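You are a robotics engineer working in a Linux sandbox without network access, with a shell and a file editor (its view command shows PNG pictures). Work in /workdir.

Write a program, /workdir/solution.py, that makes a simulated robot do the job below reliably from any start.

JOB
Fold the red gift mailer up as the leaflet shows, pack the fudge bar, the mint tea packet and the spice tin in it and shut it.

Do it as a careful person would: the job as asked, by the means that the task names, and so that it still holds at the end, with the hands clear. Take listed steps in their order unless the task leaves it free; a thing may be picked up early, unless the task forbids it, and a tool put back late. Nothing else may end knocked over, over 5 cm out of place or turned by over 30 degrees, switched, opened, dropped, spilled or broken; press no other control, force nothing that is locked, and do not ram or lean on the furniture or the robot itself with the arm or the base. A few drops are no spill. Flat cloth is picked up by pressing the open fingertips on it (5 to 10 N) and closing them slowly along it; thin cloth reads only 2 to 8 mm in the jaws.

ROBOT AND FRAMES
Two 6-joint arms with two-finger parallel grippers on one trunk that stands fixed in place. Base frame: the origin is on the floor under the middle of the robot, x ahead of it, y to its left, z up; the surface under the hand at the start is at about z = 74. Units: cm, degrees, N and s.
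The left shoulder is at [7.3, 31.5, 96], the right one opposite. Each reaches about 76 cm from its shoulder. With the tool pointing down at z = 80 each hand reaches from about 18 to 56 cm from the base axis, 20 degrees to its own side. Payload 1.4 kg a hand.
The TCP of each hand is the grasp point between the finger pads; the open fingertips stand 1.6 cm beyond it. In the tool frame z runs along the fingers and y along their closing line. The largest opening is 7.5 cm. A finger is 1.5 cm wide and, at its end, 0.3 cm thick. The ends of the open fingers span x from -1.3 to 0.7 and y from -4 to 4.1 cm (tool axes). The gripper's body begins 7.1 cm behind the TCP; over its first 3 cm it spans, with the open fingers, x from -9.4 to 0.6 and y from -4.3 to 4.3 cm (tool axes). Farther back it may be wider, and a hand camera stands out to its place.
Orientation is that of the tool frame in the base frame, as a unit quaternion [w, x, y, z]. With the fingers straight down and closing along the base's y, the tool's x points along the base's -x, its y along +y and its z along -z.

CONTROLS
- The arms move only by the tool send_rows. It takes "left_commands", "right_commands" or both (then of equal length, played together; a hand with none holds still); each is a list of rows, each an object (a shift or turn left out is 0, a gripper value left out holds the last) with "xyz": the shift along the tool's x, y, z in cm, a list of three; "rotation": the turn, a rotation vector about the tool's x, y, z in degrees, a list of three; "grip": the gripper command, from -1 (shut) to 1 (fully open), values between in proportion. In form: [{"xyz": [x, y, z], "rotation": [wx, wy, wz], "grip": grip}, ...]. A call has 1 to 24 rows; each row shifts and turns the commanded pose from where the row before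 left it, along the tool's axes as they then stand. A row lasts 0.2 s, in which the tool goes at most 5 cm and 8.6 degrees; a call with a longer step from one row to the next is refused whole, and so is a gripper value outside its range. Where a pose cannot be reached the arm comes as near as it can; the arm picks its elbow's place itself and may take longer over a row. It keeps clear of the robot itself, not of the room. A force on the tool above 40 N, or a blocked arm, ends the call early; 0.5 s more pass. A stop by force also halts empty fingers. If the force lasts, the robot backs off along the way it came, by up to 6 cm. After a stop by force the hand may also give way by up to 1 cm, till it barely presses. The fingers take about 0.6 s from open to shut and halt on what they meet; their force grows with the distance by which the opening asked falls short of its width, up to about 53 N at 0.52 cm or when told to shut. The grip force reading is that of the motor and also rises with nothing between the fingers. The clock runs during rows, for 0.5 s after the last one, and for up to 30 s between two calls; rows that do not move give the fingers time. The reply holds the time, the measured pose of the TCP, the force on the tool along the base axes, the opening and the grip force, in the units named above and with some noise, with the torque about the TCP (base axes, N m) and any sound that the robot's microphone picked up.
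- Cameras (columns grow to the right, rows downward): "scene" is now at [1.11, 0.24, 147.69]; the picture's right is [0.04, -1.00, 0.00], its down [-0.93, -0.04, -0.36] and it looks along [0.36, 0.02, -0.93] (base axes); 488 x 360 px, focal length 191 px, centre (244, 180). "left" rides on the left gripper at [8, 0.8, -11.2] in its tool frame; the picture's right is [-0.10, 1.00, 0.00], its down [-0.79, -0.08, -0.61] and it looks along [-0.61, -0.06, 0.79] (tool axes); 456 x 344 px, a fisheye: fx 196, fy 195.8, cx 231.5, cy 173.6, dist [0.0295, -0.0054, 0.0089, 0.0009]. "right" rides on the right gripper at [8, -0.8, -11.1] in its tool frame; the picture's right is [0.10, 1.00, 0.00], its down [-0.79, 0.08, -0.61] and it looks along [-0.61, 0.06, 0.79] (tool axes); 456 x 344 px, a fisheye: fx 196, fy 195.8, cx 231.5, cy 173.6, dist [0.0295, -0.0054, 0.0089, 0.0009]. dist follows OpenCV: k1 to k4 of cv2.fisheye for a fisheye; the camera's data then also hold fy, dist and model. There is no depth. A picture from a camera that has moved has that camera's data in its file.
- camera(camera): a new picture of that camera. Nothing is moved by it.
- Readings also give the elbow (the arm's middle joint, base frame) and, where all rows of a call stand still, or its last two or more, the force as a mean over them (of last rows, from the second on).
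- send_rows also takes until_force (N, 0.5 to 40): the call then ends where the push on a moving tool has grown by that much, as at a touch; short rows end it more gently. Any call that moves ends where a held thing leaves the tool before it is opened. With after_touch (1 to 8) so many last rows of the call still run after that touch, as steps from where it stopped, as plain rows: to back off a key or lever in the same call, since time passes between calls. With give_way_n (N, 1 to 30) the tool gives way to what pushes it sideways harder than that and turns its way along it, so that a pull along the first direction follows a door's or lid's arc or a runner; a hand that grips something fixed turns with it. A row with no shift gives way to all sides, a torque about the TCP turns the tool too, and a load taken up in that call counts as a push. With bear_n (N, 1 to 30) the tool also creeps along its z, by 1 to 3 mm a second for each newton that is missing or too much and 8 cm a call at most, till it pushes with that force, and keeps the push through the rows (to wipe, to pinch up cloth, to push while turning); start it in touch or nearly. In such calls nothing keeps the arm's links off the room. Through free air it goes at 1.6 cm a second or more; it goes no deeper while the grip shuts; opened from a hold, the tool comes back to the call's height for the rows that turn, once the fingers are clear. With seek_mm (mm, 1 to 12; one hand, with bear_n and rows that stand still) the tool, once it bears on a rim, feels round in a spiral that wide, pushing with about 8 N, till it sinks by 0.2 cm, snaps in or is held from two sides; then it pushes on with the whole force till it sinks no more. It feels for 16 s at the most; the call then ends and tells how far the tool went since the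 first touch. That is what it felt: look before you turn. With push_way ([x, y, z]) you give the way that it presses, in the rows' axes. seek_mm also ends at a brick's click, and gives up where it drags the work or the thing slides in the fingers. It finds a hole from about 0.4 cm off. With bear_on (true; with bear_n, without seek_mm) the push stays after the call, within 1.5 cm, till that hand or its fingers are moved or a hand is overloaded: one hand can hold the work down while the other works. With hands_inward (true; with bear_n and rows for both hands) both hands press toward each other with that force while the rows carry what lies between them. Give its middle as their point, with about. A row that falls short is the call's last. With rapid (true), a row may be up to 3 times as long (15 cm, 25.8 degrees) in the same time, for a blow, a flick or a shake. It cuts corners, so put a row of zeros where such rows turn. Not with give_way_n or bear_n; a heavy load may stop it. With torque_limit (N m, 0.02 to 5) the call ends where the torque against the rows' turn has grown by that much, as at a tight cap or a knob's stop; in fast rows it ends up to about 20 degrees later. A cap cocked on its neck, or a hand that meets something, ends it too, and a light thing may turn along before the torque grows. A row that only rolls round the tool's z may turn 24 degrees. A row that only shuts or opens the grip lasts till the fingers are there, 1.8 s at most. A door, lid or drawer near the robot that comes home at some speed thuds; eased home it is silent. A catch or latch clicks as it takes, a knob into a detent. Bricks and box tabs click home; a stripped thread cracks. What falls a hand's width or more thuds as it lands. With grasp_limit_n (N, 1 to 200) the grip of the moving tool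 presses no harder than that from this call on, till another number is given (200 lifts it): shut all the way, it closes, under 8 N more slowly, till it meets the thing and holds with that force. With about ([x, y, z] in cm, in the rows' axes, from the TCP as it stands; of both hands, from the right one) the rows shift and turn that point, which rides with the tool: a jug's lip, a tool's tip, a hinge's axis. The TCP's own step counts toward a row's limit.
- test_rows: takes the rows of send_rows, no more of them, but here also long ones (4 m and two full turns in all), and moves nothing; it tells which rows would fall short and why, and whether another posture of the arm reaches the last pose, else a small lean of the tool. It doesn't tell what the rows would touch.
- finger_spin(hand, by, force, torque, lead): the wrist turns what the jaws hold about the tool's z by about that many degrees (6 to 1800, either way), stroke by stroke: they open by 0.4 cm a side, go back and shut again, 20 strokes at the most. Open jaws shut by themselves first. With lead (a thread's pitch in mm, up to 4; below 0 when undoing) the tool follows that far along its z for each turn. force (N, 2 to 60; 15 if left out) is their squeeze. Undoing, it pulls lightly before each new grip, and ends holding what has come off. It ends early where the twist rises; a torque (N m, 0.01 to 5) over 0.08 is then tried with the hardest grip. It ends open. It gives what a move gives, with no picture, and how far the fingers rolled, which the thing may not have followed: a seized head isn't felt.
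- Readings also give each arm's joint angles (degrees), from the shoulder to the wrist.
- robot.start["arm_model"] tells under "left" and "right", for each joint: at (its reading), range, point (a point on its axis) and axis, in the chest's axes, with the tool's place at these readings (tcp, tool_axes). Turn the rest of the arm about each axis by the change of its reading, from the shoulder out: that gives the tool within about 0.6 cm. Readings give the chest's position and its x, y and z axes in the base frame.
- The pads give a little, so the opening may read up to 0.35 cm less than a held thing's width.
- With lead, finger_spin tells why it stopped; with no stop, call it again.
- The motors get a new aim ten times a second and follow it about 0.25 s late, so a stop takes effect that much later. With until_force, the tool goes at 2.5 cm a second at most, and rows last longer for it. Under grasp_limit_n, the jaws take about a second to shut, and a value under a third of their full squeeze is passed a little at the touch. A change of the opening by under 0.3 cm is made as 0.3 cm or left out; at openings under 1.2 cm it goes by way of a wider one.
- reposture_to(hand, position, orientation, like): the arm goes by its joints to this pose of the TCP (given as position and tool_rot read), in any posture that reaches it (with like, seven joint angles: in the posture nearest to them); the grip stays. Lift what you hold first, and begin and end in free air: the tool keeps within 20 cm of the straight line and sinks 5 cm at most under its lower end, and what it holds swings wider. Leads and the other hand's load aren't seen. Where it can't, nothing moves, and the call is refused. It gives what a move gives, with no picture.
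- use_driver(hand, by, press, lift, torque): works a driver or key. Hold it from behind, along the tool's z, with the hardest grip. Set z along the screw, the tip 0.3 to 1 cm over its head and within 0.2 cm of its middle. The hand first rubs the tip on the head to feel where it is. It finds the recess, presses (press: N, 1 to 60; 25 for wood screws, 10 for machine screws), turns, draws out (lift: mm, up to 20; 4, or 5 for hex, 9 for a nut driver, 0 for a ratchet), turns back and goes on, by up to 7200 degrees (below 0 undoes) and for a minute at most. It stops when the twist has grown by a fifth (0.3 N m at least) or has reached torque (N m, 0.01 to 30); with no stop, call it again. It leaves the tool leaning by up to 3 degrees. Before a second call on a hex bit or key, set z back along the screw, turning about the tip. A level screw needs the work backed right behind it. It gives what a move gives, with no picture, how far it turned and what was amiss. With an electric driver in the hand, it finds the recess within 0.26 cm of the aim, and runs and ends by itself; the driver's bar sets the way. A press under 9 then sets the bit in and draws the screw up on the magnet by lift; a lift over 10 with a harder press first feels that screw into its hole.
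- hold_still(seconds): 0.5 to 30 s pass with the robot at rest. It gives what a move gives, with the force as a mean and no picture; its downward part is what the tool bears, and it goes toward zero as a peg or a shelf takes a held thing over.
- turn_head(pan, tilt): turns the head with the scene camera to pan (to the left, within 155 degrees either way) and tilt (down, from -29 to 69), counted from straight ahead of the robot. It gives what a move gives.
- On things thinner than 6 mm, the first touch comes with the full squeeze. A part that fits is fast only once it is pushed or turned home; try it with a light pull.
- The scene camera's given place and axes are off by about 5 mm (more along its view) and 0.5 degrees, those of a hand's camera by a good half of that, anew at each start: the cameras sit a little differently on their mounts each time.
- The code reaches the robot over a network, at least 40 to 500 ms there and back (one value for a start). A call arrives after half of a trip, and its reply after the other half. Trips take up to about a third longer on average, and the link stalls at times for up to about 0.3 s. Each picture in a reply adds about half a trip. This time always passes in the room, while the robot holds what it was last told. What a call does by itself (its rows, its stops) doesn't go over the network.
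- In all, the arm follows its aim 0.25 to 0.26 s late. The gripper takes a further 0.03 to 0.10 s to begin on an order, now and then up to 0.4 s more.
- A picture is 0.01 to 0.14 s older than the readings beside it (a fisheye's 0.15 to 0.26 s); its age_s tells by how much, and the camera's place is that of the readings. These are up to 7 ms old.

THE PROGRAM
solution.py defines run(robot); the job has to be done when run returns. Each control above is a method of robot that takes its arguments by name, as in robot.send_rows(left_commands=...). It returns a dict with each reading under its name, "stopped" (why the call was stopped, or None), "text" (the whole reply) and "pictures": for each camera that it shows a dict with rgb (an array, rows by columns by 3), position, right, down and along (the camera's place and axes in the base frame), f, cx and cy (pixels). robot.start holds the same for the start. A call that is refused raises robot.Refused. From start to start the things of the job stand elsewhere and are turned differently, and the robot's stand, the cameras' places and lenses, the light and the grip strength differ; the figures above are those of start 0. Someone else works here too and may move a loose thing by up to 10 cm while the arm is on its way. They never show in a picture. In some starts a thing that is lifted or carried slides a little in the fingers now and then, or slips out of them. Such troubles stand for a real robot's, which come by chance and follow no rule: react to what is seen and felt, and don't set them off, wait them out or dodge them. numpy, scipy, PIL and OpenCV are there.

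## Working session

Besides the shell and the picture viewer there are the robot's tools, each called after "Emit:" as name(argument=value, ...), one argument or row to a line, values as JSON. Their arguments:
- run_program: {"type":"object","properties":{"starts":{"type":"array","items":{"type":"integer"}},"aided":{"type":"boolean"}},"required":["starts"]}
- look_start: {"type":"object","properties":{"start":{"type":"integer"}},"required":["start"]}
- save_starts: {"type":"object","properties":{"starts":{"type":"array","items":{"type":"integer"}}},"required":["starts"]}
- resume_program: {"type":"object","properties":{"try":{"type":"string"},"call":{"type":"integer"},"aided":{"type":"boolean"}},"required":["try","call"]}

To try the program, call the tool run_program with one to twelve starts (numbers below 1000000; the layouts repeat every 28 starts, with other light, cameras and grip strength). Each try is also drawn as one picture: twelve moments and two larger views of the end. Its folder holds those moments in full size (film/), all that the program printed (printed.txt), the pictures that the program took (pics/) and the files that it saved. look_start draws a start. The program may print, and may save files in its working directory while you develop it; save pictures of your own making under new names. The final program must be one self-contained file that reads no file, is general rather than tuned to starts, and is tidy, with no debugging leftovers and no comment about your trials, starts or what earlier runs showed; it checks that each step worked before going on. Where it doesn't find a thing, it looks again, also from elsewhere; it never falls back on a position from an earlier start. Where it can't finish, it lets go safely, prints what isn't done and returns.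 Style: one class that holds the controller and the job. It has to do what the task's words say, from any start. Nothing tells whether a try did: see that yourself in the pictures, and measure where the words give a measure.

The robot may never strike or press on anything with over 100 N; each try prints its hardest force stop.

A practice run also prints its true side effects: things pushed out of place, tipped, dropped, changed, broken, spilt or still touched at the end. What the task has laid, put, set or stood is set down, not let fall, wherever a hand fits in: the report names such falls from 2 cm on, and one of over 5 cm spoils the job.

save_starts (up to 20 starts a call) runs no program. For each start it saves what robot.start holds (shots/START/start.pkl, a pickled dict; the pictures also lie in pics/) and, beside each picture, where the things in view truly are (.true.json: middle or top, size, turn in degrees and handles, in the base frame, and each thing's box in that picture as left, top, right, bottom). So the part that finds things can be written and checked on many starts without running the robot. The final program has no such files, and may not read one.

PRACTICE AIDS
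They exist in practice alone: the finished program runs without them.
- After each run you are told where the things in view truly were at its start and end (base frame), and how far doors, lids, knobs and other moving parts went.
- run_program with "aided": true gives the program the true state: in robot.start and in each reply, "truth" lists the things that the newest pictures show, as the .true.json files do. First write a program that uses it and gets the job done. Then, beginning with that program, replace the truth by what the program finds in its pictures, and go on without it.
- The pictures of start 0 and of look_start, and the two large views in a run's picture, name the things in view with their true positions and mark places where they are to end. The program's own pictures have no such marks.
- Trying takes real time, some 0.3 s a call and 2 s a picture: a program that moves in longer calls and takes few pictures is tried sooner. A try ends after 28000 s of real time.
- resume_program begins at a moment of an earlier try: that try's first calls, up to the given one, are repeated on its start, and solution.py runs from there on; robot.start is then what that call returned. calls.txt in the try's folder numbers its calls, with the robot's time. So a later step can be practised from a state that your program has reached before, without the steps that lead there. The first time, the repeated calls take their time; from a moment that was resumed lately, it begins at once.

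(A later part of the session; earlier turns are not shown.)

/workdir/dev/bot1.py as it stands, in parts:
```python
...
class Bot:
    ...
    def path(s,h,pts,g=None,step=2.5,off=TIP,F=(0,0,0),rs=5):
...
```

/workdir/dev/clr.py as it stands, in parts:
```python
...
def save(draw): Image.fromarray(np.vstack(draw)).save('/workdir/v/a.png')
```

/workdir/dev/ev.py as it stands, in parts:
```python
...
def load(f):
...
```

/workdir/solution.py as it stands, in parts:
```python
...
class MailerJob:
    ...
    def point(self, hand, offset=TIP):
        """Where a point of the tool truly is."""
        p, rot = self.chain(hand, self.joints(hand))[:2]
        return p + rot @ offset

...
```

View /workdir/packed108.png

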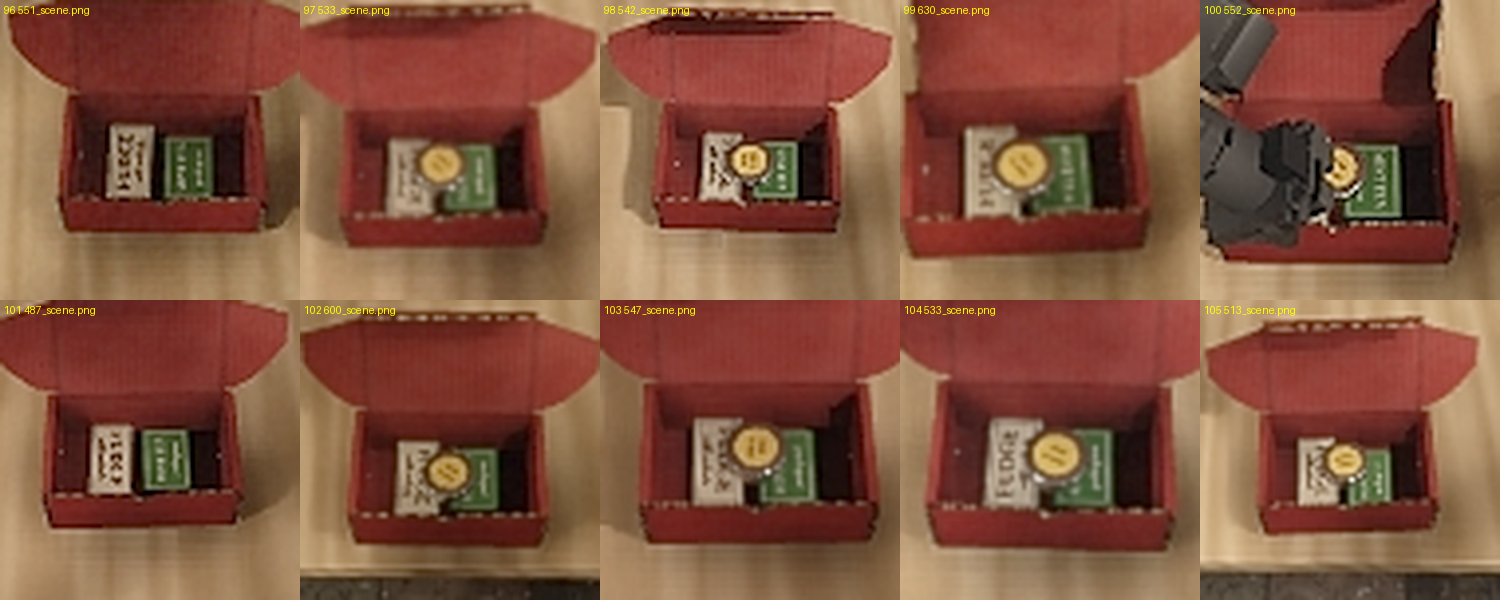

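```bash
cd /workdir; python3 - <<'E'
from PIL import Image, ImageDraw
import glob, json, os, numpy as np
W=Image.new('RGB',(180*9,180*3))
for i,n in enumerate((96,100,101)):
    fs=sorted(glob.glob(f'runs/108_start{n}/pics/*_scene.png'),key=lambda f:int(os.path.basename(f).split('_')[0]))[-13:-4]
    for k,f in enumerate(fs):
        c=json.load(open(f[:-4]+'.json')); d=np.array([41,0,76])-c['position']; z=d@c['along']
        u,v=c['cx']+c['f']*(d@c['right'])/z,c['cy']+c['f']*(d@c['down'])/z
        im=Image.open(f).convert('RGB').crop((u-34,v-38,u+34,v+30)).resize((180,180),Image.LANCZOS).point(lambda p:255*(p/255)**.75)
        ImageDraw.Draw(im).text((4,4),f'{n} {os.path.basename(f)}',fill=(255,255,0)); W.paste(im,(k*180,i*180))
W.save('packed108b.png')
E
cmp solution.py v/final_108.py && echo "solution.py is the tested file"
```

```text
solution.py is the tested file
```

View /workdir/packed108b.png

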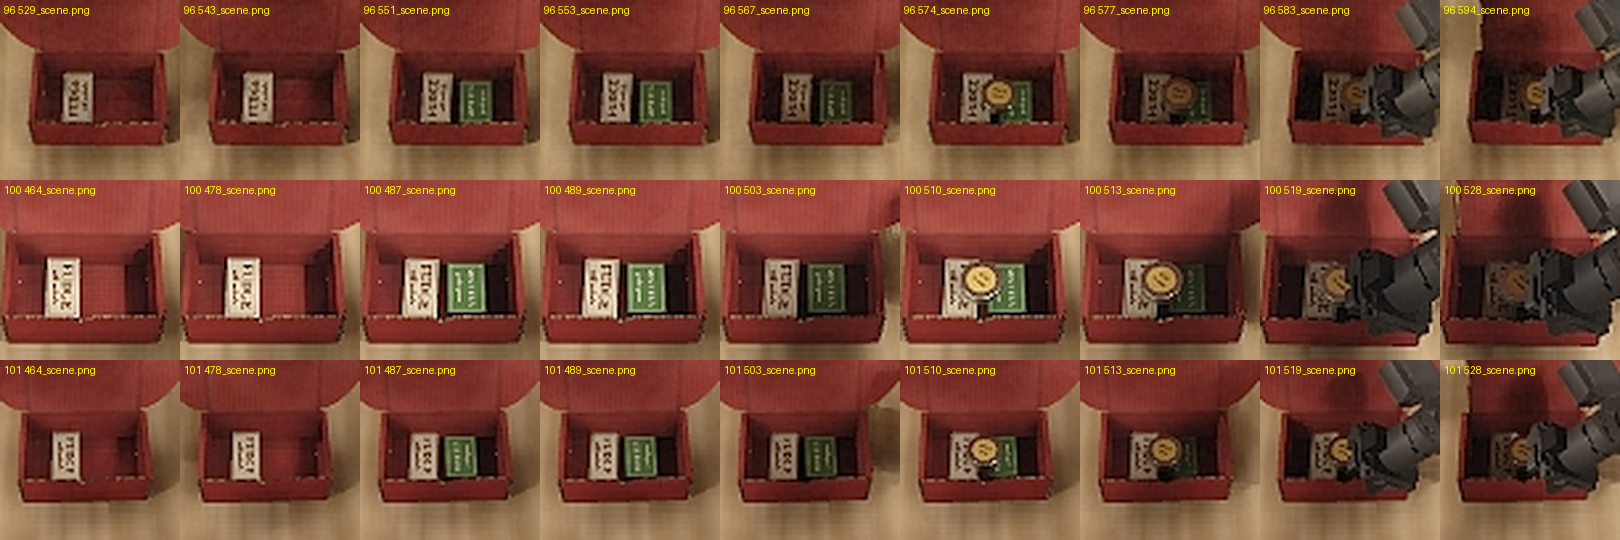

